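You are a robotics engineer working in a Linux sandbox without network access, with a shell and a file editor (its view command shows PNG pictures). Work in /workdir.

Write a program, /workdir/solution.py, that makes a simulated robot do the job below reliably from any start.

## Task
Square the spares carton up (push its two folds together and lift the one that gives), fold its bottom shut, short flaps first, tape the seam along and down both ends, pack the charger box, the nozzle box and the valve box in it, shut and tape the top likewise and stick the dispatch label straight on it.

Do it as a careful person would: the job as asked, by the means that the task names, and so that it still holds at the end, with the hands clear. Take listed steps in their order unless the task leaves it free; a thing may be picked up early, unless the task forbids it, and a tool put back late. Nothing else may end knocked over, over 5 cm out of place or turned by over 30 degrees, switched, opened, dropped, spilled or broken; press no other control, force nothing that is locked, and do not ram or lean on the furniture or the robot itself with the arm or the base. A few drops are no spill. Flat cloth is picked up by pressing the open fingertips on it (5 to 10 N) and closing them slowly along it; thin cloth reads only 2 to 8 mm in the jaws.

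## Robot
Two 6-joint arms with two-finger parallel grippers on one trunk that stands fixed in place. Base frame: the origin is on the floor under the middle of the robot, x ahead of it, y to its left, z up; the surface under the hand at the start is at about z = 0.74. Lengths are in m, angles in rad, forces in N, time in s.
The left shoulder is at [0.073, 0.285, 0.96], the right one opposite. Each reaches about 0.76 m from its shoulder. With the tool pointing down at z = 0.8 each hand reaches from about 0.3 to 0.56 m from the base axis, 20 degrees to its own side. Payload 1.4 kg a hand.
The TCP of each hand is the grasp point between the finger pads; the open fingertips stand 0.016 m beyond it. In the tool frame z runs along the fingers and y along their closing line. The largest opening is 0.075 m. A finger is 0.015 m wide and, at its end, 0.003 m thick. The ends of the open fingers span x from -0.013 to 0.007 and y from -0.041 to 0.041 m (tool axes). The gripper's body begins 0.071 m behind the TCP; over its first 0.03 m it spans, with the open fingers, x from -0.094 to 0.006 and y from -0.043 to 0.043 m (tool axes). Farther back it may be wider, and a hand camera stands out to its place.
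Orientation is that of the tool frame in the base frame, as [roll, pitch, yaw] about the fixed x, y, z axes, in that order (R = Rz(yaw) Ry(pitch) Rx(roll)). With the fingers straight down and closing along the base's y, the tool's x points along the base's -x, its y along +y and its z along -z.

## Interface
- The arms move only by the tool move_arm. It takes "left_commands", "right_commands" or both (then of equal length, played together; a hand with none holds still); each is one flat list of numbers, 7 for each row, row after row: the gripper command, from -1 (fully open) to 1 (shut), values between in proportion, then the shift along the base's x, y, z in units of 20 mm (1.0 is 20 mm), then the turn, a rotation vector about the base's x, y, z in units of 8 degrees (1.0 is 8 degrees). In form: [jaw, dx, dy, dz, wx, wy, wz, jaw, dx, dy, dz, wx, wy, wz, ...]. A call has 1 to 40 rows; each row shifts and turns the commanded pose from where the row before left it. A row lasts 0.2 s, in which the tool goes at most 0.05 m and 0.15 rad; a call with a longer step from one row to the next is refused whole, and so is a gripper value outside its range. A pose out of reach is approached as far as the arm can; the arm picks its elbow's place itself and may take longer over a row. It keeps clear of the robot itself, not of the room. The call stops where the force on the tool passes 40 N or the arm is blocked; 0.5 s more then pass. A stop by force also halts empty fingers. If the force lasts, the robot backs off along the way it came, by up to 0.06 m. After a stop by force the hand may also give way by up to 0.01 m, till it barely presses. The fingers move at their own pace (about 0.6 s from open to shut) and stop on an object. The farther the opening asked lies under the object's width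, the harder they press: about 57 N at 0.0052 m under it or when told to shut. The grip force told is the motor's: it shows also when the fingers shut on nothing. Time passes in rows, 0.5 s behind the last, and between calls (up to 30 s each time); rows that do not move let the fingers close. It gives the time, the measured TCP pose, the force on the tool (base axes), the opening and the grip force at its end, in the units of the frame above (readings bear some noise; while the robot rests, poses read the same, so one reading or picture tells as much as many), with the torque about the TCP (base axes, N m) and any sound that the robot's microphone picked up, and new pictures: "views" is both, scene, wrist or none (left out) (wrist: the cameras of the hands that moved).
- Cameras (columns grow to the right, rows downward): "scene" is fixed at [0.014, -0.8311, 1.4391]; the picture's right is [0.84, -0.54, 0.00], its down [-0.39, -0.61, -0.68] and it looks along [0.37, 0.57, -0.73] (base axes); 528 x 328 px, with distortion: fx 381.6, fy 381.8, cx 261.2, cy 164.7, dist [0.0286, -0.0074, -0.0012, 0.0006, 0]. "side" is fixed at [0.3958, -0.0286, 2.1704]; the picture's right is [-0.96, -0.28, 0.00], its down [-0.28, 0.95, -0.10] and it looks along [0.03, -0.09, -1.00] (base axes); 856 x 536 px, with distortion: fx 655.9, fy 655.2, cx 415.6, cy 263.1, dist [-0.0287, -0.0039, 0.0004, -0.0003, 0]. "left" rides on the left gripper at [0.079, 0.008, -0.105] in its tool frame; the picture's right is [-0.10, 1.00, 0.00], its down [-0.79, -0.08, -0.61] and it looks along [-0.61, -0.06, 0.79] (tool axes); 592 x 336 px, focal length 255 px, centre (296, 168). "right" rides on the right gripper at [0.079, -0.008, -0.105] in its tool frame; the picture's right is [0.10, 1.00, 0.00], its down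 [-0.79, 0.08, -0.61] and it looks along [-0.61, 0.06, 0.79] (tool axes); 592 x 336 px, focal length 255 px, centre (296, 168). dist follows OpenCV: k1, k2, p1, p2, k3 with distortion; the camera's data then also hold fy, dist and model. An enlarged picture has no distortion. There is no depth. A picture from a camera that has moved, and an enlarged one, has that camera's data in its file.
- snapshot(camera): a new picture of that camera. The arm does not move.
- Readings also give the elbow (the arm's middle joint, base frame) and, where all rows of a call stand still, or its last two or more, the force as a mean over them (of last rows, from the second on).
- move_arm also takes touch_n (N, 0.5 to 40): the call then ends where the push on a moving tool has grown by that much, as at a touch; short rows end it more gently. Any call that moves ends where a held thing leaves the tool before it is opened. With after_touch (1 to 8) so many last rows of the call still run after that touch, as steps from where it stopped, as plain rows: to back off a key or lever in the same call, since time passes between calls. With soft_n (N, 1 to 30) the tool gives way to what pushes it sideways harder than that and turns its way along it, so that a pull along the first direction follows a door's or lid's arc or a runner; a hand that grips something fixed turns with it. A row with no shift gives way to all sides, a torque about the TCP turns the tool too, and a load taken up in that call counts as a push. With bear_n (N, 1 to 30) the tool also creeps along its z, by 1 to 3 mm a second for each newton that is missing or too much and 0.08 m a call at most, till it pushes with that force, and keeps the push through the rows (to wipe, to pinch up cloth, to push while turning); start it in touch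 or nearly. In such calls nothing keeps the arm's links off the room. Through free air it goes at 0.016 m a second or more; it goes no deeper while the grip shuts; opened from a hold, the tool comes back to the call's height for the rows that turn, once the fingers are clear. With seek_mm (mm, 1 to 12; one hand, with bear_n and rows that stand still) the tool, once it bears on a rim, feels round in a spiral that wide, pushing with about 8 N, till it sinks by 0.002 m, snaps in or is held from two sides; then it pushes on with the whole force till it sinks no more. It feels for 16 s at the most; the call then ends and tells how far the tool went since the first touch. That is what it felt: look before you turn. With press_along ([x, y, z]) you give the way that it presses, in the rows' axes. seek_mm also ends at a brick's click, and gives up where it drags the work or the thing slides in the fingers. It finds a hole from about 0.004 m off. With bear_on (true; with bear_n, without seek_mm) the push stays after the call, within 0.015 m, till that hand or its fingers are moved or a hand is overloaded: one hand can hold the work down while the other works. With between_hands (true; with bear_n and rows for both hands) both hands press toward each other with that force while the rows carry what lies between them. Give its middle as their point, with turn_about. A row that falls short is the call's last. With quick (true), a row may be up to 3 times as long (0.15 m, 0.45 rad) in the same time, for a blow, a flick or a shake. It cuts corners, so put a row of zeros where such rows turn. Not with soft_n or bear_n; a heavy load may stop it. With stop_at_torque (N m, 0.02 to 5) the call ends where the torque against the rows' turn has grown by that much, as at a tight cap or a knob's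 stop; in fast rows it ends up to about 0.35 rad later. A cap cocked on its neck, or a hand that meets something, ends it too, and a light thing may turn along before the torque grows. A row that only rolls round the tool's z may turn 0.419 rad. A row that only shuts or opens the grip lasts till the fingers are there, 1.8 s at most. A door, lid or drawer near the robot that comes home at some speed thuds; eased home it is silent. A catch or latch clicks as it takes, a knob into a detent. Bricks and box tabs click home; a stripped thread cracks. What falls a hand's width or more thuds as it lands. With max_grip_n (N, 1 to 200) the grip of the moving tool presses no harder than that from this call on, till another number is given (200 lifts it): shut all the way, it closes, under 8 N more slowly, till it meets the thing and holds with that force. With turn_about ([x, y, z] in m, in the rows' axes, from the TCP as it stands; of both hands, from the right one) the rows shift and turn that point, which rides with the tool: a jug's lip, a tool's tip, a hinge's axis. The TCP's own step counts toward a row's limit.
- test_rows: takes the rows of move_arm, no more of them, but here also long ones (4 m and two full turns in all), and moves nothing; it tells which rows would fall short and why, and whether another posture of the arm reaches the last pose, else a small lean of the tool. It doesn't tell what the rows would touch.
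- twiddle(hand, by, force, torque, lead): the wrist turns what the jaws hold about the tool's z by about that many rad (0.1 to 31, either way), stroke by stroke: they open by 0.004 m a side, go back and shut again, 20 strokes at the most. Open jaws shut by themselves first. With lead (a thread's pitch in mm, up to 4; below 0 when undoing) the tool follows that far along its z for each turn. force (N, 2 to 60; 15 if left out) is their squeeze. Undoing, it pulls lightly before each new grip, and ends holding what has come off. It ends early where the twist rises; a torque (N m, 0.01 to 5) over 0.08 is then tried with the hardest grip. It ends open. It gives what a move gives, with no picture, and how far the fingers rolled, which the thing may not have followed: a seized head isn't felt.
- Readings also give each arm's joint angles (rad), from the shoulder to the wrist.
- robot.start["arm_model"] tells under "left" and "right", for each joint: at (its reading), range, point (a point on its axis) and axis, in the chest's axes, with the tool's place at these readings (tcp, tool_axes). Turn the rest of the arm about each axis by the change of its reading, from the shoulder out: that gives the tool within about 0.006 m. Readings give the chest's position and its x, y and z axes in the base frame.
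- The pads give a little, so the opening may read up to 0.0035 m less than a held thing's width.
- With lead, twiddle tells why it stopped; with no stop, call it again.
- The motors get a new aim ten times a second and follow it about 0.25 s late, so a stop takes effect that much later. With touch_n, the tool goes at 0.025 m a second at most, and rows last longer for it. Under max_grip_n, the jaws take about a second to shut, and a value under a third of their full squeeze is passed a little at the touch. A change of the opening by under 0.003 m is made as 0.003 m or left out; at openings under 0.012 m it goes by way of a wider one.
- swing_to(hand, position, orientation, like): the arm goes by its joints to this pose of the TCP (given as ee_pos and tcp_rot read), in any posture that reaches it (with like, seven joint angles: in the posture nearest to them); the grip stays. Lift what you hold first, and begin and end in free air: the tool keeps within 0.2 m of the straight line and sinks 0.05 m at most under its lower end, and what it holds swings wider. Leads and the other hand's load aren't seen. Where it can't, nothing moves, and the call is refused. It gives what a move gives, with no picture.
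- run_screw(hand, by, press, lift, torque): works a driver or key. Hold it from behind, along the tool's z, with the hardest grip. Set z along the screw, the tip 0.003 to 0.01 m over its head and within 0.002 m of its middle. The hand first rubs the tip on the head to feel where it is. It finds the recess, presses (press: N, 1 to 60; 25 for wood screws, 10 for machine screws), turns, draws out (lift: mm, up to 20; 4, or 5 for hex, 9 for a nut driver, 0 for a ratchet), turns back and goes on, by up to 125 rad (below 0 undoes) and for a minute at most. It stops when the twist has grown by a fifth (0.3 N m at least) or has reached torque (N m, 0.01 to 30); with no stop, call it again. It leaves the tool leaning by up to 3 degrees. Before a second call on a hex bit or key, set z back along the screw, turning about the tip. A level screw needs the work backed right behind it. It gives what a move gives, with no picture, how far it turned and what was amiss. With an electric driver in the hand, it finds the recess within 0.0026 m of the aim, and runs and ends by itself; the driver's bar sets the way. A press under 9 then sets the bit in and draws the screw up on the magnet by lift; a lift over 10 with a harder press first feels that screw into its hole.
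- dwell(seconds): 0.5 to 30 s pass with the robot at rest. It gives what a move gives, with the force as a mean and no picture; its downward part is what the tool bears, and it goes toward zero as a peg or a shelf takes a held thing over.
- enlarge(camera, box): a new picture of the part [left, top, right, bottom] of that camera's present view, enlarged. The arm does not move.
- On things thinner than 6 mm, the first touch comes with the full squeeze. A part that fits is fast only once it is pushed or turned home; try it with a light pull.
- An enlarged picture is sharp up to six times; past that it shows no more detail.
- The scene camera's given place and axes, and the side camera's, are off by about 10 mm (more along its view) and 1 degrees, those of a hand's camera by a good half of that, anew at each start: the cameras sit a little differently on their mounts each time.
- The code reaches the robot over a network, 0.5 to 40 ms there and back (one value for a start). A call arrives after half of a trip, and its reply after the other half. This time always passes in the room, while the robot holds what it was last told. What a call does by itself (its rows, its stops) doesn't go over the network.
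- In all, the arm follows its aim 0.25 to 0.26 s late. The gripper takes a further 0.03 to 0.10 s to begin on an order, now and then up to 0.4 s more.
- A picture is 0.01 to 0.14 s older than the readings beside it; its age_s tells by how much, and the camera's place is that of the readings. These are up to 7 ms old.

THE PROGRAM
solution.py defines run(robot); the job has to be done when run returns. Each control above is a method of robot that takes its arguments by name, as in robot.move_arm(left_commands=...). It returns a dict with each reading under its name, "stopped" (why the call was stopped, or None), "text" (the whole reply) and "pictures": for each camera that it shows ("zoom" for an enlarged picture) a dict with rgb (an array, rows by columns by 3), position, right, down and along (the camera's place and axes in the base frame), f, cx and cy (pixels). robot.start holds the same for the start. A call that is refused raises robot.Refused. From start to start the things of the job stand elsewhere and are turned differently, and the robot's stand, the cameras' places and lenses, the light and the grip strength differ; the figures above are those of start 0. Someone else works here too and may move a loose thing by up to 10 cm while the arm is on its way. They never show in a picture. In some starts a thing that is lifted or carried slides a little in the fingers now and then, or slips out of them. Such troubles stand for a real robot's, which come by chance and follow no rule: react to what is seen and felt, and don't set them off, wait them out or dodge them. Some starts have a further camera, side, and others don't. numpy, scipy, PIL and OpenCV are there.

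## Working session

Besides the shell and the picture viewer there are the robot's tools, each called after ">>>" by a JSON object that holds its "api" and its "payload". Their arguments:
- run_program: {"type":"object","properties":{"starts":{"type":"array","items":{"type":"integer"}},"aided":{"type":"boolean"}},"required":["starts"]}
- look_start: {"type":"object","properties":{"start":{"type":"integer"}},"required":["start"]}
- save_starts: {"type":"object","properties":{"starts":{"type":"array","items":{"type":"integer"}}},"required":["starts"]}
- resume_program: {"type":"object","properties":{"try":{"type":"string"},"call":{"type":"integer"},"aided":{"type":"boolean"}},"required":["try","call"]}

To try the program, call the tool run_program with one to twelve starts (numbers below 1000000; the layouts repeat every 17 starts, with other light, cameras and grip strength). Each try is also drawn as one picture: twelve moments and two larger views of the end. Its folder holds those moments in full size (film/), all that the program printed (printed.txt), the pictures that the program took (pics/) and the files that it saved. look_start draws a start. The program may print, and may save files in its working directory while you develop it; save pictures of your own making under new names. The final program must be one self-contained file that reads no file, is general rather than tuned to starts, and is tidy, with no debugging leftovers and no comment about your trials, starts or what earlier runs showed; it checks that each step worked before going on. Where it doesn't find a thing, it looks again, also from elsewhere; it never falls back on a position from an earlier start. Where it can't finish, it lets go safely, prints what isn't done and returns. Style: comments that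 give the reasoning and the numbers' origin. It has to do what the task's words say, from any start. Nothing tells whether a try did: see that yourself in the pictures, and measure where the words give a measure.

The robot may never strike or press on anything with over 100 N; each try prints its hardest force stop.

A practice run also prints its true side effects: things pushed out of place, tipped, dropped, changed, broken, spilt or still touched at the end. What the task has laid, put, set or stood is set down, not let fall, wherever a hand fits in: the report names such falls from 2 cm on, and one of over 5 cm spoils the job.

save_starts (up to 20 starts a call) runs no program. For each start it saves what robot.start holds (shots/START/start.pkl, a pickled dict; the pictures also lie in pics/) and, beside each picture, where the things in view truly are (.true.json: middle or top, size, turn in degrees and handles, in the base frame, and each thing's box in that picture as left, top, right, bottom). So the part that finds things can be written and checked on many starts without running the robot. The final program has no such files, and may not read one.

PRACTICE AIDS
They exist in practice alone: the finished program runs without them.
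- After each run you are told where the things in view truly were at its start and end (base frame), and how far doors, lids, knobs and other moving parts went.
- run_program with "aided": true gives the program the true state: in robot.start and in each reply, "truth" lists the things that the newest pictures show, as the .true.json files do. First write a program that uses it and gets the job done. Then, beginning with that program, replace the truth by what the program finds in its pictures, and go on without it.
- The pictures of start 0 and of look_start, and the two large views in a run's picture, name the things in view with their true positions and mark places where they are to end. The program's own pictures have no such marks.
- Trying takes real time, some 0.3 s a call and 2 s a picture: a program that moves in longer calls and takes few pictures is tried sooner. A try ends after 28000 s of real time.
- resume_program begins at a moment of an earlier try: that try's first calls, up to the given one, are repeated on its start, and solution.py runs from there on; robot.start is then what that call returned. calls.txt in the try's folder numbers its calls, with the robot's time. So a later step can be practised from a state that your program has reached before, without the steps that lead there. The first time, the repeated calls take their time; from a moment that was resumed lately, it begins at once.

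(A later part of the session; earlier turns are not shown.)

```bash
cd /workdir; cat src/a_base.py src/b_arm.py
```

```text
import re
from collections import Counter
from contextlib import suppress
from itertools import product

import cv2
import numpy as np
from scipy.ndimage import map_coordinates
from scipy.spatial import ConvexHull
from scipy.spatial.transform import Rotation

X, Y, Z = np.eye(3)
TABLE = 0.74                    # height of the work surface; the arms are calibrated against it
HANDS = ("left", "right")


class Trouble(Exception):
    """A step did not work out."""


# ---------------------------------------------------------------------------------------------
# Small geometry. Lengths are in m; angles are in degrees, except joint angles and rotation vectors.
# ---------------------------------------------------------------------------------------------

def vec(*values):
    return np.array(values, float)


def norm(v):
    return np.linalg.norm(v, axis=-1)


def unit(v):
    return np.asarray(v, float) / norm(v)[..., None]


def sin(degrees):
    return np.sin(np.radians(degrees))


def cos(degrees):
    return np.cos(np.radians(degrees))


def wrap(degrees, period=360):
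    return (degrees + period / 2) % period - period / 2


def bearing(v):
    return np.degrees(np.arctan2(v[1], v[0]))


def heading(yaw):
    return vec(cos(yaw), sin(yaw), 0)


def spin(axis, radians):
    """Rotation matrices about a unit axis, for one angle or an array of them."""
    x, y, z = axis
    k = np.array([[0, -z, y], [z, 0, -x], [-y, x, 0]])
    a = np.asarray(radians, float)[..., None, None]
    return np.eye(3) + np.sin(a) * k + (1 - np.cos(a)) * (k @ k)


def turn(axis, degrees):
    return spin(unit(axis), np.radians(degrees))


def rotvec(R):
    return Rotation.from_matrix(R).as_rotvec()


def matrix(v):
    return Rotation.from_rotvec(v).as_matrix()


def frame(z, x):
    """Axes (as columns) with this z, and x as near as can be to the one given."""
    z = unit(z)
    x = unit(x - z * (x @ z))
    return np.column_stack([x, np.cross(z, x), z])


def beads(a, b, ra, rb, n):
    """A row of n spheres [x, y, z, radius] from a to b."""
    return np.linspace([*a, ra], [*b, rb], n)


SIGNS = np.array([[i, j, k] for i in (-1, 1) for j in (-1, 1) for k in (-1, 1)])


class Block:
    """An oriented box: an obstacle for the planner, and a part of a model for the cameras."""

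    def __init__(self, centre, axes, size):
        self.centre, self.axes, self.half = np.asarray(centre, float), axes, np.asarray(size, float) / 2

    def corners(self):
        return self.centre + (SIGNS * self.half) @ self.axes.T

    def gap(self, spheres):
        d = np.abs((spheres[..., :3] - self.centre) @ self.axes) - self.half
        return norm(np.maximum(d, 0)) + np.minimum(d.max(-1), 0) - spheres[..., 3]

    def hides(self, eye, points):
        """Which points lie behind the block, seen from the eye."""
        start, rays = (eye - self.centre) @ self.axes, (points - eye) @ self.axes + 1e-9
        a, b = (-self.half - start) / rays, (self.half - start) / rays
        return np.maximum(np.minimum(a, b).max(-1), 0) < np.minimum(np.maximum(a, b).min(-1), 0.98)

    def spheres(self, radius):
        """Spheres that fill the block, for when a hand carries it."""
        reach = np.maximum(self.half - 0.7 * radius, 0)
        grid = np.meshgrid(*[np.linspace(-r, r, int(np.ceil(1.4 * r / radius)) + 1) for r in reach])
        points = self.centre + np.stack(grid, -1).reshape(-1, 3) @ self.axes.T
        return np.c_[points, np.full(len(points), radius)]


# ---------------------------------------------------------------------------------------------
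# The arms
# ---------------------------------------------------------------------------------------------

# Joint ranges and link lengths as robot.start["arm_model"] gives them (its third joint is a dummy).
RANGE = np.array([[-2.583, 3.019], [-1.535, 2.059], [0.035, 3.054], [-1.535, 1.535], [0.035, 3.106], [-2.059, 2.059]])
MOUNT, SHOULDER, UPPER, FORE, WRIST, HAND = vec(0.06, 0.3, 0.96), 0.02, 0.264, vec(0.245, 0, 0.06), 0.074, vec(0.1663, 0, -0.044)
TOOL_AXES = np.column_stack([-Z, Y, X])
TIP = 0.016                     # the fingertips stand this far beyond the TCP
OPEN = 0.075
MARGIN = 0.03                   # free moves keep this far from everything; the tool strays by half as much
# Each joint acts as a spring with dry friction: it stops short of its aim by LAG (rad) and gives
# way by torque / STIFFNESS. Both follow from commanded against measured angles.
LAG = vec(0.006, 0.013, 0.013, 0.017, 0.017, 0.016)
STIFFNESS = vec(80, 80, 80, 10, 10, 10)
STRAIN = 0.085                  # a tool that stays 0.1 m behind its command counts as blocked
# Spread of what the readings do not show: the arm's mounting (shift, tilt), the zeros of its
# joints, and its camera's mounting (shift, tilt). These 18 numbers are found anew at each start.
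ERROR_SPREAD = np.repeat([0.007, 0.02, 0.03, 0.03, 0.005, 0.01], 3)


def hand_spheres(opening):
    """The hand in tool axes: two wedge-shaped fingers, the body, and the camera on its stalk."""
    rows = []
    for s in (1, -1):
        y = s * opening / 2
        rows += [beads((-0.003, y + s * 0.002, 0.010), (-0.004, y + s * 0.011, -0.06), 0.008, 0.013, 6),
                 beads((-0.02, y + s * 0.005, -0.005), (-0.078, y + s * 0.011, -0.065), 0.007, 0.013, 5),
                 beads((-0.025, y + s * 0.008, -0.035), (-0.04, y + s * 0.011, -0.06), 0.012, 0.016, 2)]
    rows += [beads((x, -0.04, -0.088), (x, 0.04, -0.088), 0.021, 0.021, 3) for x in (-0.075, -0.044, -0.012)]
    rows += [beads((-0.044, 0, -0.12), (-0.044, 0, -0.166), 0.038, 0.04, 3),
             beads((0.01, 0, -0.112), (0.06, 0, -0.112), 0.01, 0.01, 4), [[0.087, 0, -0.112, 0.026]]]
    return np.vstack(rows)


class Way:
    """A waypoint: the TCP's true pose, the jaws' opening (None keeps it) and the force to push with."""

    def __init__(self, p, R, jaw=None, push=(0, 0, 0)):
        self.p, self.R, self.jaw, self.push = np.asarray(p, float), R, jaw, np.asarray(push, float)

    def shifted(self, by, jaw=None):
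        return Way(self.p + by, self.R, self.jaw if jaw is None else jaw)

    def back(self, distance, jaw=None):
        return self.shifted(-self.R[:, 2] * distance, jaw)


def tip_at(point, R, jaw=None, push=(0, 0, 0)):
    return Way(point - R[:, 2] * TIP, R, jaw, push)


def pointing(toward, tilt, roll=0):
    """Tool axes with the fingers tilted from straight down toward a bearing. At roll 0 the camera is on the low side."""
    return frame(heading(toward) * sin(tilt) - Z * cos(tilt), -heading(toward) * cos(tilt) - Z * sin(tilt)) @ turn(Z, roll)


def new_grasp(at, tool):
    """A grasp: the TCP's place and the tool's axes in the held thing's axes, and how far that has since slid and turned."""
    return dict(at=at, tool=tool, slid=np.zeros(3), turned=np.zeros(3))


def held(grasp):
    """The held thing's origin and axes, in tool axes."""
    axes = matrix(grasp["turned"]) @ grasp["tool"].T
    return grasp["slid"] - axes @ grasp["at"], axes


def holding(grasp, origin, axes, jaw=0, push=(0, 0, 0)):
    """The hand's waypoint for this pose of the held thing."""
    held_origin, held_axes = held(grasp)
    R = axes @ held_axes.T
    return Way(origin - R @ held_origin, R, jaw, push)


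class Arm:
    """Kinematics of one arm, and what is known of its state."""

    def __init__(self, name):
        self.name = name
        self.side = 1 if name == "right" else -1
        self.mount = MOUNT * vec(1, -self.side, 1)
        self.error = np.zeros(18)
        self.q = self.aim = self.command = None     # measured joints, wanted joints, last commanded pose
        self.width = self.jaw = OPEN                # measured and wanted opening
        self.drift = np.zeros(6)                    # which way each joint last went, -1 to 1
        self.bias = np.zeros(6)                     # what is left of the joints' lag, near one pose
        self.push, self.unsure = np.zeros(3), False     # unsure: the command is only an estimate
        self.let_go()

    def let_go(self):
        """Forget the held thing: its spheres, its weight (N) and middle, and the point that pushes (tool axes)."""
        self.cargo, self.weight, self.weight_at, self.point = np.zeros((0, 4)), 0.0, np.zeros(3), Z * TIP

    def holds(self):
        return self.width > self.jaw + 0.0012

    def chain(self, q):
        """TCP, tool axes, and the joints' places and axes as the readings have them; q may be a stack.
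        After the joints' places come the forearm's bend and the fifth joint's motor, which stands out from the wrist."""
        s = self.side
        q = np.moveaxis(np.asarray(q, float), -1, 0)
        R1 = spin(Z, s * q[0])
        R2, R3, R4 = (R1 @ spin(Y, a) for a in np.cumsum([q[1], q[2] - np.pi / 2, q[3]], axis=0))
        R5 = R4 @ spin(Z, -s * (q[4] - np.pi / 2))
        R6 = R5 @ spin(X, s * q[5])
        shoulder = self.mount + R1[..., 0] * SHOULDER
        elbow = shoulder + R2[..., 2] * UPPER
        wrist = elbow + R3 @ FORE
        knuckle = wrist + R4[..., 0] * WRIST
        places = np.stack([self.mount + 0 * elbow, shoulder, elbow, wrist, knuckle, knuckle, elbow + R3 @ vec(0.05, 0, 0.05), knuckle + R4[..., 2] * 0.06], -2)
        axes = np.stack([s * R1[..., 2], R1[..., 1], R1[..., 1], R1[..., 1], -s * R4[..., 2], s * R5[..., 0]], -2)
        return knuckle + R6 @ HAND, R6 @ TOOL_AXES, places, axes

    def solve(self, p, R):
        """Inverse of chain (elbow up): the joint angles, and how much reach is to spare."""
        s, fore = self.side, norm(FORE)
        knuckle = p - R @ TOOL_AXES.T @ HAND - self.mount
        pan = np.arctan2(knuckle[1], knuckle[0])
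        R6 = spin(Z, -pan) @ R @ TOOL_AXES.T
        pitch = (np.arctan2(-R6[2, 0], R6[0, 0]) + 2) % (2 * np.pi) - 2
        yaw = np.arcsin(np.clip(R6[1, 0], -1, 1))
        rest = spin(Z, -yaw) @ spin(Y, -pitch) @ R6
        out, up = norm(knuckle[:2]) - SHOULDER - WRIST * np.cos(pitch), knuckle[2] + WRIST * np.sin(pitch)
        span = np.hypot(out, up)
        bend = np.arccos(np.clip((span ** 2 - UPPER ** 2 - fore ** 2) / (2 * UPPER * fore), -1, 1))
        q2 = np.arctan2(out, up) - np.arctan2(fore * np.sin(bend), UPPER + fore * np.cos(bend))
        q3 = bend + np.arctan2(FORE[2], FORE[0])
        q = vec(s * pan, q2, q3, pitch - q2 - q3 + np.pi / 2, np.pi / 2 - s * yaw, s * np.arctan2(rest[2, 1], rest[1, 1]))
        return q, UPPER + fore - span

    def true(self, q=None, error=None):
        """Where the TCP, the tool axes and the joints truly are at these readings."""
        e = self.error if error is None else error
        p, R, places, _ = self.chain((self.q if q is None else q) + e[6:12])
        tilt, origin = matrix(e[3:6]), self.mount + e[:3]
        return origin + (p - self.mount) @ tilt.T, tilt @ R, origin + (places - self.mount) @ tilt.T

    def joints(self, way):
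        """The readings at which the TCP is truly at way, and the reach to spare."""
        tilt = matrix(self.error[3:6])
        q, spare = self.solve(self.mount + (way.p - self.mount - self.error[:3]) @ tilt, tilt.T @ way.R)
        return q - self.error[6:12], spare

    def posture(self, way):
        """The readings for a waypoint. Where a joint would come to its end, the tool turns about its pushing point instead."""
        def solved(turned):
            R = matrix(turned) @ way.R
            return self.joints(Way(way.p + (way.R - R) @ self.point, R))

        turned, keep = np.zeros(3), vec(0.02, 0.02, 0.02, 0.03, 0.13, 0.03)
        for _ in range(5):
            q, spare = solved(turned)
            beyond = q - np.clip(q, RANGE[:, 0] + keep, RANGE[:, 1] - keep)
            if np.abs(beyond).max() < 0.003:
                break
            slopes = np.column_stack([solved(turned + 0.01 * axis)[0] - q for axis in (X, Y, Z)]) / 0.01
            turned -= np.linalg.lstsq(slopes[beyond != 0], beyond[beyond != 0], rcond=0.1)[0]
        if spare < -0.015 or norm(turned) > 0.4 or np.abs(beyond).max() > 0.05:
            raise Trouble(f"the {self.name} arm cannot reach {np.round(way.p, 2)}")
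        return q

    def ease(self, q, spare=1.0):
        """How far (rad) a posture is from the joints' ends; below 0 it cannot be taken.
        Near its ends the fifth joint folds the hand against the wrist, so it keeps 0.25 more."""
        margin = np.minimum(q - RANGE[:, 0], RANGE[:, 1] - q) - vec(0, 0, 0, 0, 0.25, 0)
        return np.minimum(margin.min(-1), 10 * spare)

    def here(self, jaw=None, push=(0, 0, 0)):
        """The pose that the hand was last sent to."""
        return Way(*self.true(self.aim)[:2], jaw, push)

    def spheres(self, q=None, opening=None, laden=True):
        """The arm as spheres: 15 from the shoulder to the wrist, then the hand and what it holds."""
        p, R, places = self.true(q)
        hand = np.vstack([hand_spheres(self.width if opening is None else opening), self.cargo[:None if laden else 0]])
        mix = np.vstack([np.linspace(np.eye(8)[i], np.eye(8)[j], n) for i, j, n in ((1, 2, 5), (6, 3, 7), (4, 7, 3))])
        radii = np.r_[np.linspace(0.055, 0.05, 5), [0.042] * 9, 0.05, hand[:, 3]]
        centres = np.concatenate([mix @ places, p[..., None, :] + hand[:, :3] @ np.swapaxes(R, -1, -2)], -2)
        return np.concatenate([centres, np.broadcast_to(radii[:, None], centres.shape[:-1] + (1,))], -1)

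    def bulk(self, ways):
        """Spheres for each waypoint: of the arm as it stands, and of the posture that is commanded to make it push.
        The robot keeps the commanded postures of its arms apart."""
        q = np.array([self.joints(way)[0] for way in ways])
        pushing = q + [self.levers(posture, self.point) @ way.push / STIFFNESS for posture, way in zip(q, ways)]
        return np.concatenate([self.spheres(q, ways[0].jaw), self.spheres(pushing, ways[0].jaw, False)], -2)

    def levers(self, q, point):
        """Joint torques per newton (6 x 3) for a force at this point of the tool."""
        p, R, places, axes = self.chain(q)
        return np.cross(axes, p + R @ point - places[:6])

    def give(self, q):
        """How far the pushing point gives way for each newton (3 x 3)."""
        levers = self.levers(q, self.point)
        return levers.T @ (levers / STIFFNESS[:, None])

    def bearable(self, push):
        """The push, cut down to what the soft joints can keep up."""
        return push / max(norm(self.give(self.aim) @ push) / STRAIN, 1)

    def sag(self, q):
        return LAG * self.drift + self.bias + self.levers(q, self.weight_at) @ Z * self.weight / STIFFNESS

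    def command_for(self, q, push):
        """The pose to ask for so that the soft joints come to rest at q and push with that force."""
        self.drift = np.clip(self.drift + (q - self.aim) / 0.003, -1, 1)
        self.aim, self.push = q, push
        q = q + self.sag(q) + self.levers(q, self.point) @ push / STIFFNESS
        return self.chain(np.clip(q, RANGE[:, 0] + 0.005, RANGE[:, 1] - 0.005))[:2]

    def felt(self):
        """The force that the tool exerts, from how far the joints stay behind their command."""
        torque = (self.solve(*self.command)[0] - self.q - self.sag(self.q)) * STIFFNESS
        doubt = LAG * STIFFNESS
        return np.linalg.lstsq(self.levers(self.q, self.point) / doubt[:, None], torque / doubt, rcond=None)[0]

    def tip(self, q=None):
        """Where the tool's pushing point is."""
        p, R, _ = self.true(q)
        return p + R @ self.point

    def miss(self):
        return self.tip() - self.tip(self.aim)


def sphere_gap(a, b):
    """Least gap between each set of spheres in the stack a and the spheres b."""
    square = (a[..., :3] ** 2).sum(-1)[..., None] + (b[..., :3] ** 2).sum(-1)[..., None, :] \
        - 2 * a[..., :3] @ np.swapaxes(b[..., :3], -1, -2)
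    return (np.sqrt(np.maximum(square, 0)) - a[..., 3:] - b[..., None, :, 3]).min((-1, -2))


class Rig:
    """Moves both arms along true poses, and finds ways round obstacles."""

    def __init__(self, robot):
        self.robot = robot
        self.arms = {name: Arm(name) for name in HANDS}
        self.heard = ""
        self.random = np.random.default_rng(0)
        self.read(robot.start)
        self.restart()

    def read(self, reply):
        for name, arm in self.arms.items():
            if name + "_ee_pos" in reply:
                R = Rotation.from_euler("xyz", reply[name + "_tcp_rot"]).as_matrix()
                arm.q = arm.solve(np.array(reply[name + "_ee_pos"]), R)[0]
                arm.width = reply[name + "_gripper_width"]

    def restart(self):
        """At the start and after a stop, both hands' commands begin from the measured poses."""
        for arm in self.arms.values():
            arm.aim, arm.command = arm.q, arm.chain(arm.q)[:2]
            arm.drift, arm.bias, arm.push, arm.unsure = np.zeros(6), np.zeros(6), np.zeros(3), False

    def call(self, control, **arguments):
        try:
            reply = getattr(self.robot, control)(**arguments)
        except self.robot.Refused as refusal:
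            raise Trouble(f"{control} was refused: {refusal}")
        self.read(reply)
        self.heard += reply["text"]
        return reply

    def play(self, tracks, **options):
        """Send tracks of (joints, opening, push), one sample for each 0.2 s, as rows of move_arm."""
        count = len(next(iter(tracks.values())))
        rows, pushes = {name: [] for name in tracks}, []
        for i in range(count):
            steps = {}
            for name, track in tracks.items():
                arm = self.arms[name]
                q, arm.jaw, push = track[i]
                before, arm.command = arm.command, arm.command_for(q, push)
                steps[name] = arm.command[0] - before[0], rotvec(arm.command[1] @ before[1].T)
            # A row may go 0.05 m and 0.15 rad; its units are 20 mm and 8 degrees.
            parts = int(max(max(norm(d) / 0.049, norm(r) / 0.148) for d, r in steps.values())) + 1
            for name, (d, r) in steps.items():
                rows[name] += [[1 - 2 * self.arms[name].jaw / OPEN, *(d / parts / 0.02), *(r / parts / np.radians(8))]] * parts
            pushes += [{name: self.arms[name].push for name in tracks}] * parts
            if i == count - 1 or len(pushes) > 35:
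                reply = self.call("move_arm", **{n + "_commands": np.ravel(r).tolist() for n, r in rows.items()}, **options)
                if reply["stopped"]:
                    self.restart()
                    raise Trouble("a move was stopped: " + reply["stopped"])
                short = re.search(r"out of reach[^(]*\(row (\d+)", reply["text"])
                if short:
                    self.fell_short(pushes[int(short[1]) - 1])
                rows, pushes = {name: [] for name in tracks}, []

    def fell_short(self, pushes):
        """A row that falls short is its call's last, and leaves the command about where the arm got to."""
        short = max(norm(self.arms[name].miss()) for name in pushes)
        for name, push in pushes.items():
            arm = self.arms[name]
            arm.aim, arm.unsure = arm.q, True
            arm.command = arm.command_for(arm.q, push)
        if short > 0.02:
            raise Trouble("an arm fell short")

    def settle(self, name):
        """Rows only shift the command; where that is not known for sure, a swing to the present pose sets it anew."""
        arm = self.arms[name]
        if arm.unsure:
            q = arm.q
            p, R = arm.chain(q + arm.sag(q))[:2]
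            with suppress(Trouble):
                self.call("swing_to", hand=name, position=p.tolist(), orientation=Rotation.from_matrix(R).as_euler("xyz").tolist(), like=np.insert(q, 2, 0).tolist())
                arm.aim, arm.command, arm.push, arm.unsure = q, (p, R), np.zeros(3), False

    def move(self, speed=0.1, swivel=35, rate=20, wait=0, **ways):
        """Straight moves through waypoints (left=..., right=...), the hands keeping step with each other."""
        ways = {name: way if isinstance(way, list) else [way] for name, way in ways.items()}
        last = {name: arm.here(arm.jaw, arm.push) for name, arm in self.arms.items()}
        tracks = {name: [] for name in ways}
        for i in range(max(map(len, ways.values()))):
            legs = {name: (last[name], way[min(i, len(way) - 1)]) for name, way in ways.items()}
            seconds = max(max(norm(b.p - a.p) / speed, np.degrees(norm(rotvec(b.R @ a.R.T))) / swivel, norm(b.push - a.push) / rate)
                          for a, b in legs.values())
            count = int(seconds / 0.2 - 1e-6) + 1
            for name, (a, b) in legs.items():
                arm, jaw = self.arms[name], a.jaw if b.jaw is None else b.jaw
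                for f in np.arange(1, count + 1) / count:
                    q = arm.posture(Way(a.p + f * (b.p - a.p), matrix(f * rotvec(b.R @ a.R.T)) @ a.R))
                    tracks[name].append((q, jaw, a.push + f * (b.push - a.push)))
                last[name] = Way(b.p, b.R, jaw, b.push)
        # The spheres are about 10 mm fatter than the arms.
        gap = sphere_gap(*[arm.spheres(np.array([arm.aim] + [q for q, _, _ in tracks.get(name, [])])) for name, arm in self.arms.items()])
        if gap.min() < min(gap[0] - 0.003, -0.012):
            raise Trouble("the arms would meet")
        self.play({name: track + track[-1:] * round(wait / 0.2) for name, track in tracks.items()})

    def grip(self, name, opening, force=200):
        """Work the jaws of a hand that stands still; gives the opening reached."""
        arm = self.arms[name]
        self.play({name: [(arm.aim, opening, arm.push)] * 4}, max_grip_n=force)
        return arm.width

    def trim(self, *names):
        """Take out what friction has left of the error, before fine work near this pose."""
        for name in names:
            arm = self.arms[name]
            short = arm.aim - arm.q
            # A joint that has to go back must first cross its friction band.
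            back = (np.abs(short) > 0.004) & (short * arm.drift < 0)
            arm.drift[back] = np.sign(short[back])
            arm.bias += short * np.where(back, 0.5, 1)
        self.play({name: [(self.arms[name].aim, self.arms[name].jaw, self.arms[name].push)] for name in names})

    def clearance(self, name, q, blocks, opening=None, touched=None):
        """Least gap, for a stack of postures, to the table, the blocks, the arm's own links and the other arm.
        For work on the blocks in touched, the fingers' last 3 cm may touch those and the table, the rest may
        brush them, and the other arm is left out."""
        arm = self.arms[name]
        body = spheres = arm.spheres(q, opening)
        gaps = [block.gap(spheres[..., 3:, :]).min(-1) for block in blocks] + [sphere_gap(spheres[..., 15:, :], spheres[..., :9, :])]
        if touched is None:
            gaps.append(sphere_gap(spheres, self.arms[HANDS[name == "left"]].spheres()))
        else:
            body = np.delete(spheres, 15 + np.flatnonzero(hand_spheres(0)[:, 2] > TIP - 0.04), axis=-2)
            gaps += [block.gap(body).min(-1) + 0.006 for block in touched]
        return np.min(gaps + [(body[..., 2] - body[..., 3]).min(-1) - TABLE], axis=0)

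    def way_out(self, name, q, blocks, opening):
        """A posture with more room that can be reached from q by a short straight shift which comes no nearer to anything."""
        arm = self.arms[name]
        gap, (p, R, _) = self.clearance(name, q, blocks, opening), arm.true(q)
        if gap > MARGIN:
            return q
        shifts = [0.06 * unit(d) for d in [-R[:, 2], *(np.array(list(np.ndindex(3, 3, 3))) - 1)] if d.any()]
        ends, spare = map(np.array, zip(*[arm.joints(Way(p + shift, R)) for shift in shifts]))
        lines = np.linspace(q, ends, 9)[1:]
        gaps = self.clearance(name, lines, blocks, opening)
        merit = np.minimum(gaps, MARGIN + 0.004) + 2 * np.minimum(np.minimum.accumulate(gaps) - gap, 0) - 0.0005 * np.arange(8)[:, None]
        merit = np.where(arm.ease(lines) >= min(arm.ease(q), 0.05), merit, -1) - (spare < 0)
        return lines[np.unravel_index(merit.argmax(), merit.shape)] if merit.max() > gap else q

    def route(self, name, ends, blocks, opening):
        """Joint postures from one end to the other that keep the margin; nearer only where the ends are, or if there is no other way."""
        arm, margin = self.arms[name], MARGIN
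        end_gap = self.clearance(name, ends, blocks, opening)

        def free(a, b):
            q = np.linspace(a, b, int(np.abs(b - a).max() / 0.04) + 2)
            wanted = (end_gap - 0.004 + 0.06 * np.abs(q[:, None] - ends).max(-1)).min(-1)
            return (self.clearance(name, q, blocks, opening) >= np.minimum(wanted, margin)).all()

        if free(*ends):
            return list(ends)
        # Two trees of postures grow from the ends till they meet; then corners are cut.
        trees = [[(q, None)] for q in ends]
        for i in range(2400):
            tree, facing, margin = trees[i % 2], trees[1 - i % 2], MARGIN - 0.01 * (i // 800)
            about = tree[self.random.integers(len(tree))][0] if self.random.random() < 0.5 else ends[i % 2]
            target = np.clip(about + self.random.normal(0, self.random.choice([0.08, 0.2, 0.5, 1.0]), 6), *RANGE.T)
            near = min(tree, key=lambda node: norm(node[0] - target))
            q = near[0] + (target - near[0]) * min(1, 0.6 / norm(target - near[0]))
            if arm.ease(q) < min(0.1, arm.ease(near[0])) or not free(near[0], q):
                continue
            tree.append((q, near))
            met = min(facing, key=lambda node: norm(node[0] - q))
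            if free(q, met[0]):
                break
        else:
            raise Trouble(f"no free way for the {name} arm")
        path = []
        for node in (tree[-1], met)[::1 - 2 * (i % 2)]:
            path.reverse()
            while node:
                path.append(node[0])
                node = node[1]
        for _ in range(60):
            if len(path) > 2:
                i, j = np.sort(self.random.choice(len(path) - 1, 2, replace=False))
                a, b = (path[k] + (path[k + 1] - path[k]) * self.random.random() for k in (i, j))
                if free(a, b):
                    path[i + 1:j + 1] = [a, b]
        return path

    def travel(self, name, goal, blocks, jaw=None, pace=1.0):
        """Go through free air to a waypoint or a posture."""
        arm = self.arms[name]
        self.settle(name)
        if isinstance(goal, Way):
            goal, jaw = arm.posture(goal), goal.jaw if jaw is None else jaw
        jaw = arm.jaw if jaw is None else jaw
        opening = max(jaw, arm.width)
        ends = np.array([self.way_out(name, q, blocks, opening) for q in (arm.aim, goal)])
        track = []
        # 0.2 m/s and 0.65 rad/s stay within what a row allows; near things it goes at under half of that.
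        # The arm trails its command, so it waits at each corner, and takes 0.6 s to come to rest at the end.
        for path, share, rest, width in (([arm.aim, ends[0]], 0.45, 1, arm.jaw), (self.route(name, ends, blocks, opening), pace, 2, jaw), ([ends[1], goal], 0.45, 3, jaw)):
            dense = np.vstack([np.linspace(a, b, 20) for a, b in zip(path, path[1:])])
            p, R = arm.chain(dense)[:2]
            seconds = np.r_[0, np.cumsum(np.maximum(norm(np.diff(p, axis=0)) / 0.2, norm(rotvec(R[1:] @ np.swapaxes(R[:-1], 1, 2))) / 0.65))] / share
            times = np.linspace(0, seconds[-1], int(seconds[-1] / 0.2) + 2)[1:]
            if seconds[-1] > 1e-6:
                track += [(q, width) for q in [*np.column_stack([np.interp(times, seconds, c) for c in dense.T]), *[path[-1]] * rest]]
        arm.bias = np.zeros(6)
        self.play({name: [(q, width, np.zeros(3)) for q, width in track + [(goal, jaw)]]})
        if norm(arm.miss()) > 0.025:
            arm.unsure = True
            raise Trouble(f"the {name} hand did not arrive")
```

```bash
cd /workdir; cat src/c_vision.py src/d_things.py
```

```text
# ---------------------------------------------------------------------------------------------
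# Seeing: models made of convex parts are laid over the pictures, and fitted by their outlines
# ---------------------------------------------------------------------------------------------

FIXED_SPREAD = np.repeat([0.012, 0.018], 3)     # a fixed camera is off by about 10 mm and 1 degree
# Hue (degrees), saturation and brightness of each paint. Glare pales a colour but keeps its hue.
PAINTS = {"card": ((23, 52), (0.17, 2), 0.10), "table": ((95, 182), (0.10, 2), 0.05),
          "blue": ((209, 245), (0.24, 2), 0.20), "orange": ((6, 27), (0.30, 2), 0.20),
          "red": ((-25, 12), (0.28, 2), 0.15), "roll": ((22, 46), (0.36, 2), 0.12),
          "white": ((-999, 999), (-1, 0.19), 0.50), "card in any light": ((15, 75), (0.10, 2), 0.10)}
CARD = vec(1.21, 1, 0.71)                       # red, green and blue of the carton in a neutral light


def ramp(value, at, width):
    return np.clip((value - at) / width + 0.5, 0, 1)


def sample(image, uv, outside=0.0):
    return map_coordinates(image, [uv[..., 1], uv[..., 0]], order=1, cval=outside)


class View:
    """One picture (without distortion), and the posture that the robot had in it."""

    def __init__(self, camera, picture, bench):
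        self.camera, self.arms, self.errors, self.gains = camera, bench.arms, bench.errors, bench.gains
        self.rgb = np.asarray(picture["rgb"], np.uint8)
        self.size = np.array(self.rgb.shape[1::-1])
        self.f, self.middle = picture["f"], vec(picture["cx"], picture["cy"])
        self.postures = {name: (arm.q, arm.width) for name, arm in self.arms.items()}
        self.place = np.array(picture["position"], float)
        self.axes = Rotation.from_matrix(np.column_stack([picture[k] for k in ("right", "down", "along")])).as_matrix()
        if camera in HANDS:     # a hand's camera is kept in tool axes
            p, R = self.arms[camera].chain(self.arms[camera].q)[:2]
            self.place, self.axes = (self.place - p) @ R, R.T @ self.axes
        self.maps, self.screens = {}, []        # screens: the other things, which may hide what is sought

    def pose(self, error=None):
        e = self.errors[self.camera] if error is None else error
        place, axes = self.place + e[-6:-3], matrix(e[-3:]) @ self.axes
        if self.camera in self.arms:
            p, R, _ = self.arms[self.camera].true(self.postures[self.camera][0], e)
            return p + R @ place, R @ axes
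        return place, axes

    def project(self, points, pose=None):
        place, axes = pose or self.pose()
        local = (points - place) @ axes
        return self.middle + self.f * local[..., :2] / np.maximum(local[..., 2:], 1e-3)

    def paint(self, name):
        """How much each pixel looks like this paint, 0 to 1; "thing" is all that is not table."""
        if name == "thing":
            return 1 - self.paint("table")
        if name not in self.maps:
            # Where a colour has burnt out, its cast is lost too.
            rgb = np.float32(np.where(self.rgb < 250, np.minimum(self.rgb * self.gains[self.camera], 255), 255) / 255)
            hue, saturation, value = cv2.split(cv2.cvtColor(cv2.GaussianBlur(rgb, (0, 0), 0.7), cv2.COLOR_RGB2HSV))
            hue = (hue + 60) % 360 - 60
            (h0, h1), (s0, s1), v0 = PAINTS[name]
            self.maps[name] = (ramp(hue, h0, 6) * ramp(hue, h1, -6) * ramp(saturation, s0, 0.08)
                               * ramp(saturation, s1, -0.08) * ramp(value, v0, 0.08))
        return self.maps[name]

    def sees(self, points, border=4):
        """Which points lie in the picture with nothing in front of them."""
        place, axes = pose = self.pose()
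        if "robot" not in self.maps:
            u, v = np.meshgrid(*[np.arange(2, n + 4, 4) for n in self.size])
            rays = unit(np.dstack([(np.dstack([u, v]) - self.middle) / self.f, np.ones(u.shape)]) @ axes.T)
            spheres = np.vstack([self.arms[name].spheres(q, width, False) for name, (q, width) in self.postures.items()]
                                + [beads((-0.04, 0, 0.75), (-0.04, 0, 1.5), 0.05, 0.05, 14)])
            depth = np.full(u.shape, 9.0)
            for centre, radius in zip(spheres[:, :3] - place, spheres[:, 3] + 0.002):
                if norm(centre) > radius + 0.03:    # nearer than that is the camera's own stalk
                    depth[rays @ centre > np.sqrt(centre @ centre - radius ** 2)] = norm(centre) - radius
            if self.camera in self.arms:            # the rail of the fingers crosses the bottom of a hand's picture
                depth[(v > 252) & (np.abs(u - self.middle[0]) < 200)] = 0
            self.maps["robot"] = depth
        uv = self.project(points, pose)
        cell = (np.clip(uv, 0, self.size - 1) // 4).astype(int)
        seen = ((uv > border) & (uv < self.size - 1 - border)).all(-1) & (self.maps["robot"][cell[..., 1], cell[..., 0]] > norm(points - place))
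        return seen & ~np.any([block.hides(place, points) for block in self.screens], axis=0)

    def contrast(self, a, b):
        """How clearly an edge shows along the lines from a to b (rows of points), summed over those that are in view.
        Each counts from -0.4 (no edge) to 0.6."""
        if "slope" not in self.maps:
            shade = np.log(cv2.GaussianBlur(np.float32(self.rgb[..., 0]), (0, 0), 1.0) + 15)
            self.maps["slope"] = [cv2.Sobel(shade, -1, *order) / 8 for order in ((1, 0), (0, 1))]
        points = a[..., None, :] + np.linspace(0.06, 0.94, 16)[:, None] * (b - a)[..., None, :]
        uv = self.project(points)
        across = unit(uv[..., -1:, :] - uv[..., :1, :] + 1e-9)[..., ::-1] * vec(1, -1)
        slope = np.abs(sum(sample(m, uv) * across[..., k] for k, m in enumerate(self.maps["slope"])))
        return ((slope / (slope + 0.03) - 0.4) * self.sees(points)).sum(-1)

    def outline(self, parts):
        """Points along the visible outlines of parts [(corners, paint)], about 7 pixels apart.
        Each is a mix of two corners (a row of weights), with its outward direction and its paint."""
        place, _ = pose = self.pose()
        corners = np.vstack([c for c, _ in parts])
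        cones, weights, normals, paints, first = [], [], [], [], 0
        for points, paint in parts:
            # The faces of the hull of a part and the camera that meet at the camera graze the part's outline.
            hull = ConvexHull(np.vstack([points, place]), qhull_options="QJ")
            grazing = (hull.simplices == len(points)).any(1)
            cones.append((hull.equations[grazing, :3], paint))
            for (i, j, _), normal in zip(np.sort(hull.simplices[grazing]), cones[-1][0]):
                count = min(int(self.f * norm(unit(points[i] - place) - unit(points[j] - place)) / 7 + 0.5), 30)
                mix = np.zeros((count, len(corners)))
                mix[:, first + i] = (np.arange(count) + 0.5) / max(count, 1)
                mix[:, first + j] = 1 - mix[:, first + i]
                weights += [mix]
                normals += [normal] * count
                paints += [paint] * count
            first += len(points)
        weights, normals, paints = np.vstack(weights), np.reshape(normals, (-1, 3)), np.array(paints, str)
        points = weights @ corners
        keep = self.sees(points)
        for pixels in (1.5, 4):     # no other part of the same paint may lie just outside
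            rays = unit(points - place) + normals * pixels / self.f
            for planes, paint in cones:
                keep &= ~((rays @ planes.T < 0).all(1) & (paints == paint))
        return weights[keep], normals[keep], paints[keep]

    def edges(self, uv, outward, paints, reach):
        """Seek the end of the paint within reach pixels of each point; gives how far out it lies, and whether it was found."""
        span = int(reach.max(initial=0)) + 4
        steps = np.arange(-span, span + 1)
        line = uv[:, None] + steps[:, None] * outward[:, None]
        amount = np.zeros(line.shape[:2])
        for paint in set(paints):
            amount[paints == paint] = sample(self.paint(paint), line[paints == paint], np.nan)
        inside = (amount[:, :-6] + amount[:, 1:-5] + amount[:, 2:-4]) / 3
        outside = (amount[:, 4:-2] + amount[:, 5:-1] + amount[:, 6:]) / 3
        drop, far = np.nan_to_num(inside - outside), np.abs(steps[3:-3]) / reach[:, None]
        best = np.argmax(np.where(far <= 1, drop - 0.3 * far, -9), 1)
        found, offset = drop[np.arange(len(uv)), best] > 0.5, steps[3:-3][best].astype(float)
        # Finer than a pixel: the colour's share of the inside colour, summed across the edge.
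        for _ in range(2):
            line = uv[:, None] + (offset[:, None] + np.arange(-2.5, 2.6, 0.5))[..., None] * outward[:, None]
            colour = np.stack([sample(self.rgb[..., k].astype(np.float32), line) for k in range(3)], -1)
            colour = colour - 0.8 * colour.mean(-1, keepdims=True)      # shadows hug edges, so brightness counts little
            colour = colour - colour[:, -2:].mean(1, keepdims=True)
            step = colour[:, :2].mean(1, keepdims=True)
            share = np.clip((colour * step).sum(-1) / ((step ** 2).sum(-1) + 1), 0, 1)
            offset += np.clip(share[:, 2:-2].sum(1) * 0.5 - 1.75, -1, 1)
        return offset, found


class Fit(dict):
    """Fitted values by name. Of the outline's points, seen are in view and count lie on an edge; support is their share."""
    support, count, seen = 0.0, 0, 0

    def merit(self):
        return self.support * min(self.count, 150)


def fit(views, model, guess, spread, reaches=(0.02, 0.012, 0.006, 0.004, 0.003)):
    """Fit the values named in spread so that the outlines of model(values) lie on edges in all views.
    A camera's name among them stands for that camera's errors. Each round seeks edges within its reach (m)."""
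    sizes = [np.size(s) for s in spread.values()]
    names, scale = np.repeat(list(spread), sizes), np.hstack(list(spread.values()))

    def unpack(x):
        changes = np.split(x * scale, np.cumsum(sizes)[:-1])
        return Fit(guess, **{k: guess[k] + d.reshape(np.shape(guess[k])) for k, d in zip(spread, changes)})

    def corners(values):
        return np.vstack([c for c, _ in model(values)])

    cameras = {view.camera for view in views}
    x = np.zeros(len(scale))
    for reach in reaches:
        values = unpack(x)
        parts, now = model(values), corners(values)
        nudged = [unpack(x + 0.01 * e) for e in np.eye(len(x))]
        moved = [None if name in cameras else corners(v) for name, v in zip(names, nudged)]
        rows, misses, ranges, seen = [np.zeros((0, len(x)))], [[]], [[]], 0
        for view in views:
            if view.camera in spread:
                view.errors[view.camera][:] = values[view.camera]
            pose = view.pose()
            weights, normals, paints = view.outline(parts)
            uv, outward = view.project(weights @ now, pose), unit((normals @ pose[1])[:, :2])
            pixels = np.clip(reach * view.f / norm(weights @ now - pose[0]), 2.5, 50)
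            offset, found = view.edges(uv, outward, paints, pixels)
            weights, outward, uv, seen = weights[found], outward[found], uv[found], seen + len(found)
            row = np.zeros((len(uv), len(x)))
            for i, name in enumerate(names):
                if name == view.camera:
                    row[:, i] = ((view.project(weights @ now, view.pose(nudged[i][name])) - uv) * outward).sum(1) / 0.01
                elif name not in cameras:
                    row[:, i] = ((view.project(weights @ moved[i], pose) - uv) * outward).sum(1) / 0.01
            rows.append(row), misses.append(offset[found]), ranges.append(pixels[found])
        J, miss, slack = np.vstack(rows), np.hstack(misses), np.hstack(ranges) / 4
        step = np.zeros(len(x))
        for widen in (4, 2, 1, 1):
            # Points far off count less. Neighbours share their errors, so one counts as 3 pixels unsure.
            weight = 1 / (9 + slack ** 2) / (1 + ((miss - J @ step) / (slack * widen)) ** 2)
            step = np.linalg.solve(J.T @ (J * weight[:, None]) + np.eye(len(x)), J.T @ (miss * weight) - x)
        x = x + step
    result = unpack(x)
    result.count = int((np.abs(miss - J @ step) < np.maximum(3.5 * slack - 0.7, 1.5)).sum())
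    result.support, result.seen = result.count / max(seen, 1), seen
    for camera in cameras & set(spread):
        views[0].errors[camera][:] = result[camera]
    return result


def search(views, model, guess, span, twist, step=0.012):
    """The x, y and yaw within span and twist of guess at which the model's paint best fills its outline and ends there."""
    parts, middle = model(guess), vec(guess["x"], guess["y"], 0)
    shifts = np.stack(np.meshgrid(*[np.arange(-span, span + 1e-6, step)] * 2, [0]), -1).reshape(-1, 1, 3)
    turns = np.arange(-twist, twist + 1, 5)
    scores = np.zeros((len(turns), len(shifts)))
    for view in views:
        weights, normals, paints = (a[::2] for a in view.outline(parts))
        points, pose = weights @ np.vstack([c for c, _ in parts]) - middle, view.pose()
        for i, angle in enumerate(turns):
            for out in vec(-2, -0.8, 0.8, 2) * step:
                uv = view.project(middle + shifts + (points + out * normals) @ turn(Z, angle).T, pose)
                for paint in set(paints):
                    scores[i] -= np.sign(out) * sample(view.paint(paint), uv[:, paints == paint], 0.3).sum(1) / max(len(points), 20)
    i, j = np.unravel_index(scores.argmax(), scores.shape)
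    return dict(guess, x=guess["x"] + shifts[j, 0, 0], y=guess["y"] + shifts[j, 0, 1], yaw=guess["yaw"] + turns[i])


CELL = 0.004
PLAN = np.stack(np.meshgrid(np.arange(0.05, 0.95, CELL), np.arange(-0.95, 0.6, CELL), indexing="ij"), -1)


def plan_view(views, paint, height):
    """A map of the table from above: how much of the paint the views show on a level plane, and how many see each cell."""
    points = np.dstack([PLAN, np.full(PLAN.shape[:2], height)])
    total, count = np.zeros((2,) + PLAN.shape[:2])
    for view in views:
        # Grazing views smear tall things far across the plane.
        seen = view.sees(points) & (unit(points - view.pose()[0])[..., 2] < -0.4)
        total[seen] += sample(view.paint(paint), view.project(points[seen]))
        count += seen
    return total / np.maximum(count, 1), count


def rectangles(views, paint, height, size, rim=0.012, allowed=True, wanted=3):
    """The best places [(score, x, y, yaw)] for a level rectangle of this paint, with none of it on a rim round it."""
    amount, count = plan_view(views, paint, height)
    evidence = np.float32((2 * amount - 1) * (count > 0))
    reach = int((norm(size) / 2 + 1.5 * rim) / CELL)
    offsets = np.stack(np.meshgrid(*[np.arange(-reach, reach + 1) * CELL] * 2, indexing="ij"), -1)
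    yaws, scores = np.arange(-180, 0, 6), []
    for yaw in yaws:
        beyond = (np.abs(offsets @ turn(Z, yaw)[:2, :2]) - np.divide(size, 2)).max(-1)
        inner, outer = beyond < 0, (beyond >= 0) & (beyond < rim)
        scores.append(cv2.filter2D(evidence, -1, np.float32(0.6 * inner / inner.sum() - 0.4 * outer / outer.sum()), borderType=cv2.BORDER_CONSTANT))
    best, which = np.where(allowed, np.max(scores, 0), -1), np.argmax(scores, 0)
    found = []
    for _ in range(wanted):
        cell = np.unravel_index(best.argmax(), best.shape)
        found.append((best[cell], *PLAN[cell], yaws[which[cell]]))
        best[norm(PLAN - PLAN[cell]) < min(size)] = -1
    return found


# ---------------------------------------------------------------------------------------------
# The things of the job, with their sizes as measured
# ---------------------------------------------------------------------------------------------

LENGTH, WIDTH, BOARD, FLAP = 0.24, 0.17, 0.0035, 0.086      # inside length and width of the carton
SHORT_WALL, LONG_WALL = 0.093, 0.101                        # the long flaps hinge one board higher
FLAPS = ("left end", "right end", "near", "far")                 # two short flaps, then two long ones


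class Carton:
    """The carton from its values: x, y, yaw, shear (the angle at its left fold) and the upper flaps' angles.

    u runs along its length to the robot's right, w across it away from the robot. It is either "lying" on a long
    wall, with the end that will be the upper one toward the robot, or stands on its other end, which may be "sealed".
    Own axes: u, across, and along the tube toward the upper flaps. Flaps stand at 0 and are shut at 90."""

    def __init__(self, values):
        self.values = values
        self.yaw, self.shear, self.lying, self.sealed = (values[key] for key in ("yaw", "shear", "lying", "sealed"))
        self.foot = LONG_WALL / 2 + (BOARD / 2 if self.sealed else FLAP)        # from the middle to the end that it stands on
        self.u = heading(self.yaw)
        self.w = np.cross(Z, self.u)
        if self.lying:
            self.axes, height = np.column_stack([self.u, Z, -self.w]), BOARD + WIDTH / 2 * sin(self.shear)
        else:
            self.axes, height = np.column_stack([self.u, self.w, Z]), self.foot
        self.centre = vec(values["x"], values["y"], TABLE + height)
        self.top = self.centre + Z * (LONG_WALL + BOARD) / 2        # the middle of the shut top

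    def wall(self, name):
        """A wall's middle, its direction along, its inward normal, its length and its height."""
        u, v, n = self.axes.T
        slant = u * cos(self.shear) + v * sin(self.shear)
        sign = -1 if name in FLAPS[::2] else 1
        if name in FLAPS[:2]:
            inward = -sign * np.cross(slant, n)
            return self.centre + sign * u * LENGTH / 2 - inward * BOARD / 2, slant, inward, WIDTH, SHORT_WALL
        return self.centre + sign * (slant * WIDTH / 2 + v * BOARD / 2), u, -sign * v, LENGTH, LONG_WALL

    def flap(self, name, angle=None, end=1):
        """A flap's hinge, its direction from the hinge to its edge, and the normal along which it is folded."""
        middle, _, inward, _, height = self.wall(name)
        n, a = self.axes[:, 2] * end, self.values[name] if angle is None else angle
        return middle + n * height / 2, n * cos(a) + inward * sin(a), inward * cos(a) - n * sin(a)

    def blocks(self, *without):
        """Its walls and flaps, but for these upper flaps."""
        blocks = []
        for name in FLAPS:
            middle, along, inward, length, height = self.wall(name)
            blocks.append(Block(middle, np.column_stack([along, self.axes[:, 2], inward]), (length, height, BOARD)))
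            for end, angle in ((1, None), (-1, 90 * self.sealed))[name in without:]:
                hinge, out, normal = self.flap(name, angle, end)
                blocks.append(Block(hinge + out * FLAP / 2, np.column_stack([along, out, normal]), (length - 0.004, FLAP, BOARD)))
        return blocks

    def points(self):
        """Points 3 cm apart all over its boards."""
        return np.vstack([block.spheres(0.02)[:, :3] for block in self.blocks()] + [block.corners() for block in self.blocks()])

    def but(self, **changes):
        return Carton(dict(self.values, **changes))


def carton_model(values):
    return [(block.corners(), "card") for block in Carton(values).blocks()]


def flat_carton(x, y, yaw):
    return dict(dict.fromkeys(FLAPS, 0.0), x=x, y=y, yaw=yaw, shear=2.2, lying=True, sealed=False)


def placed(values, offset, size):
    """A block that stands on the table, offset (along, across) from the place in values."""
    axes = turn(Z, values["yaw"])
    return Block(vec(values["x"], values["y"], values.get("floor", TABLE) + size[2] / 2) + axes @ vec(*offset, 0), axes, size)


def top_face(block):
    return block.corners()[1::2]


BOXES = {"charger box": ((0.105, 0.055, 0.040), "blue"), "nozzle box": ((0.085, 0.045, 0.032), "orange"),
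         "valve box": ((0.070, 0.050, 0.036), "white")}
LABEL, FEEDER, FEEDER_BACK = (0.114, 0.076), (0.118, 0.120, 0.075), 0.026   # the label's yaw points from its barcode to the feeder's back
LEAFLET = vec(0.193, 0.42, 0.265)                                           # a tent, its yaw from its front to its back


def box_parts(name, centre, axes):
    size, paint = BOXES[name]
    block = Block(centre, axes, size)
    # A white box's sides look dark in the shade, so only its top counts as white.
    return [(top_face(block) if paint == "white" else block.corners(), paint)]


def box_block(values):
    return placed(values, (0, 0), BOXES[values["name"]][0])


def box_model(values):
    block = box_block(values)
    return [(block.corners(), "thing")] + box_parts(values["name"], block.centre, block.axes)


def feeder_model(values):
    return [(placed(values, (FEEDER_BACK, 0), FEEDER).corners(), "thing"), (top_face(placed(values, (0, 0), (*LABEL, FEEDER[2]))), "white"),
            (top_face(placed(values, (0, 0), (*LABEL, FEEDER[2]))), "thing")]


def leaflet_front(values):
    depth, width, height = LEAFLET
    axes = turn(Z, values["yaw"]) @ turn(Y, np.degrees(np.arctan2(depth / 2, height)))
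    return Block(placed(values, (-depth / 4, 0), LEAFLET).centre, axes, (0.002, width, np.hypot(depth / 2, height)))


def leaflet_model(values):
    return [(leaflet_front(values).corners(), "white")]


# The tape gun's own axes: forward along the handle, toward the side that leads when taping, and along the roll.
# It lies on the table with the third pointing down.
HANDLE = Block((-0.095, 0.0175, 0), np.eye(3), (0.126, 0.022, 0.027))
ROLL, ROLL_RADIUS, HUB_RADIUS, GUN_HALF = vec(0.031, -0.007, 0), 0.054, 0.036, 0.029
ROLLER, ROLLER_RADIUS = vec(0.136, 0.053, 0), 0.012
CIRCLE = np.array([heading(a) for a in range(0, 360, 15)])
GUN_SPHERES = np.vstack([beads((-0.148, 0.0175, 0), (-0.04, 0.0175, 0), 0.017, 0.017, 7),
                         [[*(ROLL + 0.03 * c + Z * z), 0.025] for c in CIRCLE[::3] for z in (-0.006, 0.006)],
                         beads(ROLLER - Z * 0.018, ROLLER + Z * 0.018, 0.012, 0.012, 3),
                         beads((0.11, 0.035, -0.015), (0.11, 0.035, 0.015), 0.015, 0.015, 2), [[-0.04, -0.022, 0.018, 0.016]]])


def gun_parts(origin, axes):
    """The handle, the roll, and the hub that shows on one face of the roll."""
    parts = [(HANDLE.corners(), "red"), (np.vstack([ROLL + ROLL_RADIUS * CIRCLE + Z * z for z in (-0.025, 0.025)]), "roll"),
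             (ROLL + HUB_RADIUS * CIRCLE - Z * 0.025, "red")]
    return [(origin + corners @ axes.T, paint) for corners, paint in parts]


def lying_gun(values):
    return vec(values["x"], values["y"], TABLE + GUN_HALF), frame(-Z, heading(values["yaw"]))


def gun_model(values):
    return gun_parts(*lying_gun(values))


MODELS = dict(dict.fromkeys(BOXES, box_model), feeder=feeder_model, leaflet=leaflet_model, gun=gun_model, carton=carton_model)


def obstacle(name, values):
    """The blocks that the arms have to keep clear of."""
    if name == "carton":
        return Carton(values).blocks()
    if name == "leaflet":
        return [leaflet_front(values), placed(values, (LEAFLET[0] / 4, 0), LEAFLET * vec(0.5, 1, 1))]
    if name == "feeder":
        return [placed(values, (FEEDER_BACK, 0), FEEDER), Block(vec(values["x"], values["y"], TABLE + FEEDER[2]), turn(Z, values["yaw"]), (*LABEL, 0.002))]
    if name == "gun":
        return [placed(values, (-0.095, -0.0175), (0.126, 0.024, 0.045)), placed(values, (0.02, 0.007), (0.135, 0.11, 0.058)),
                placed(values, (0.115, -0.04), (0.07, 0.05, 0.058))]
    return [box_block(values)]
```

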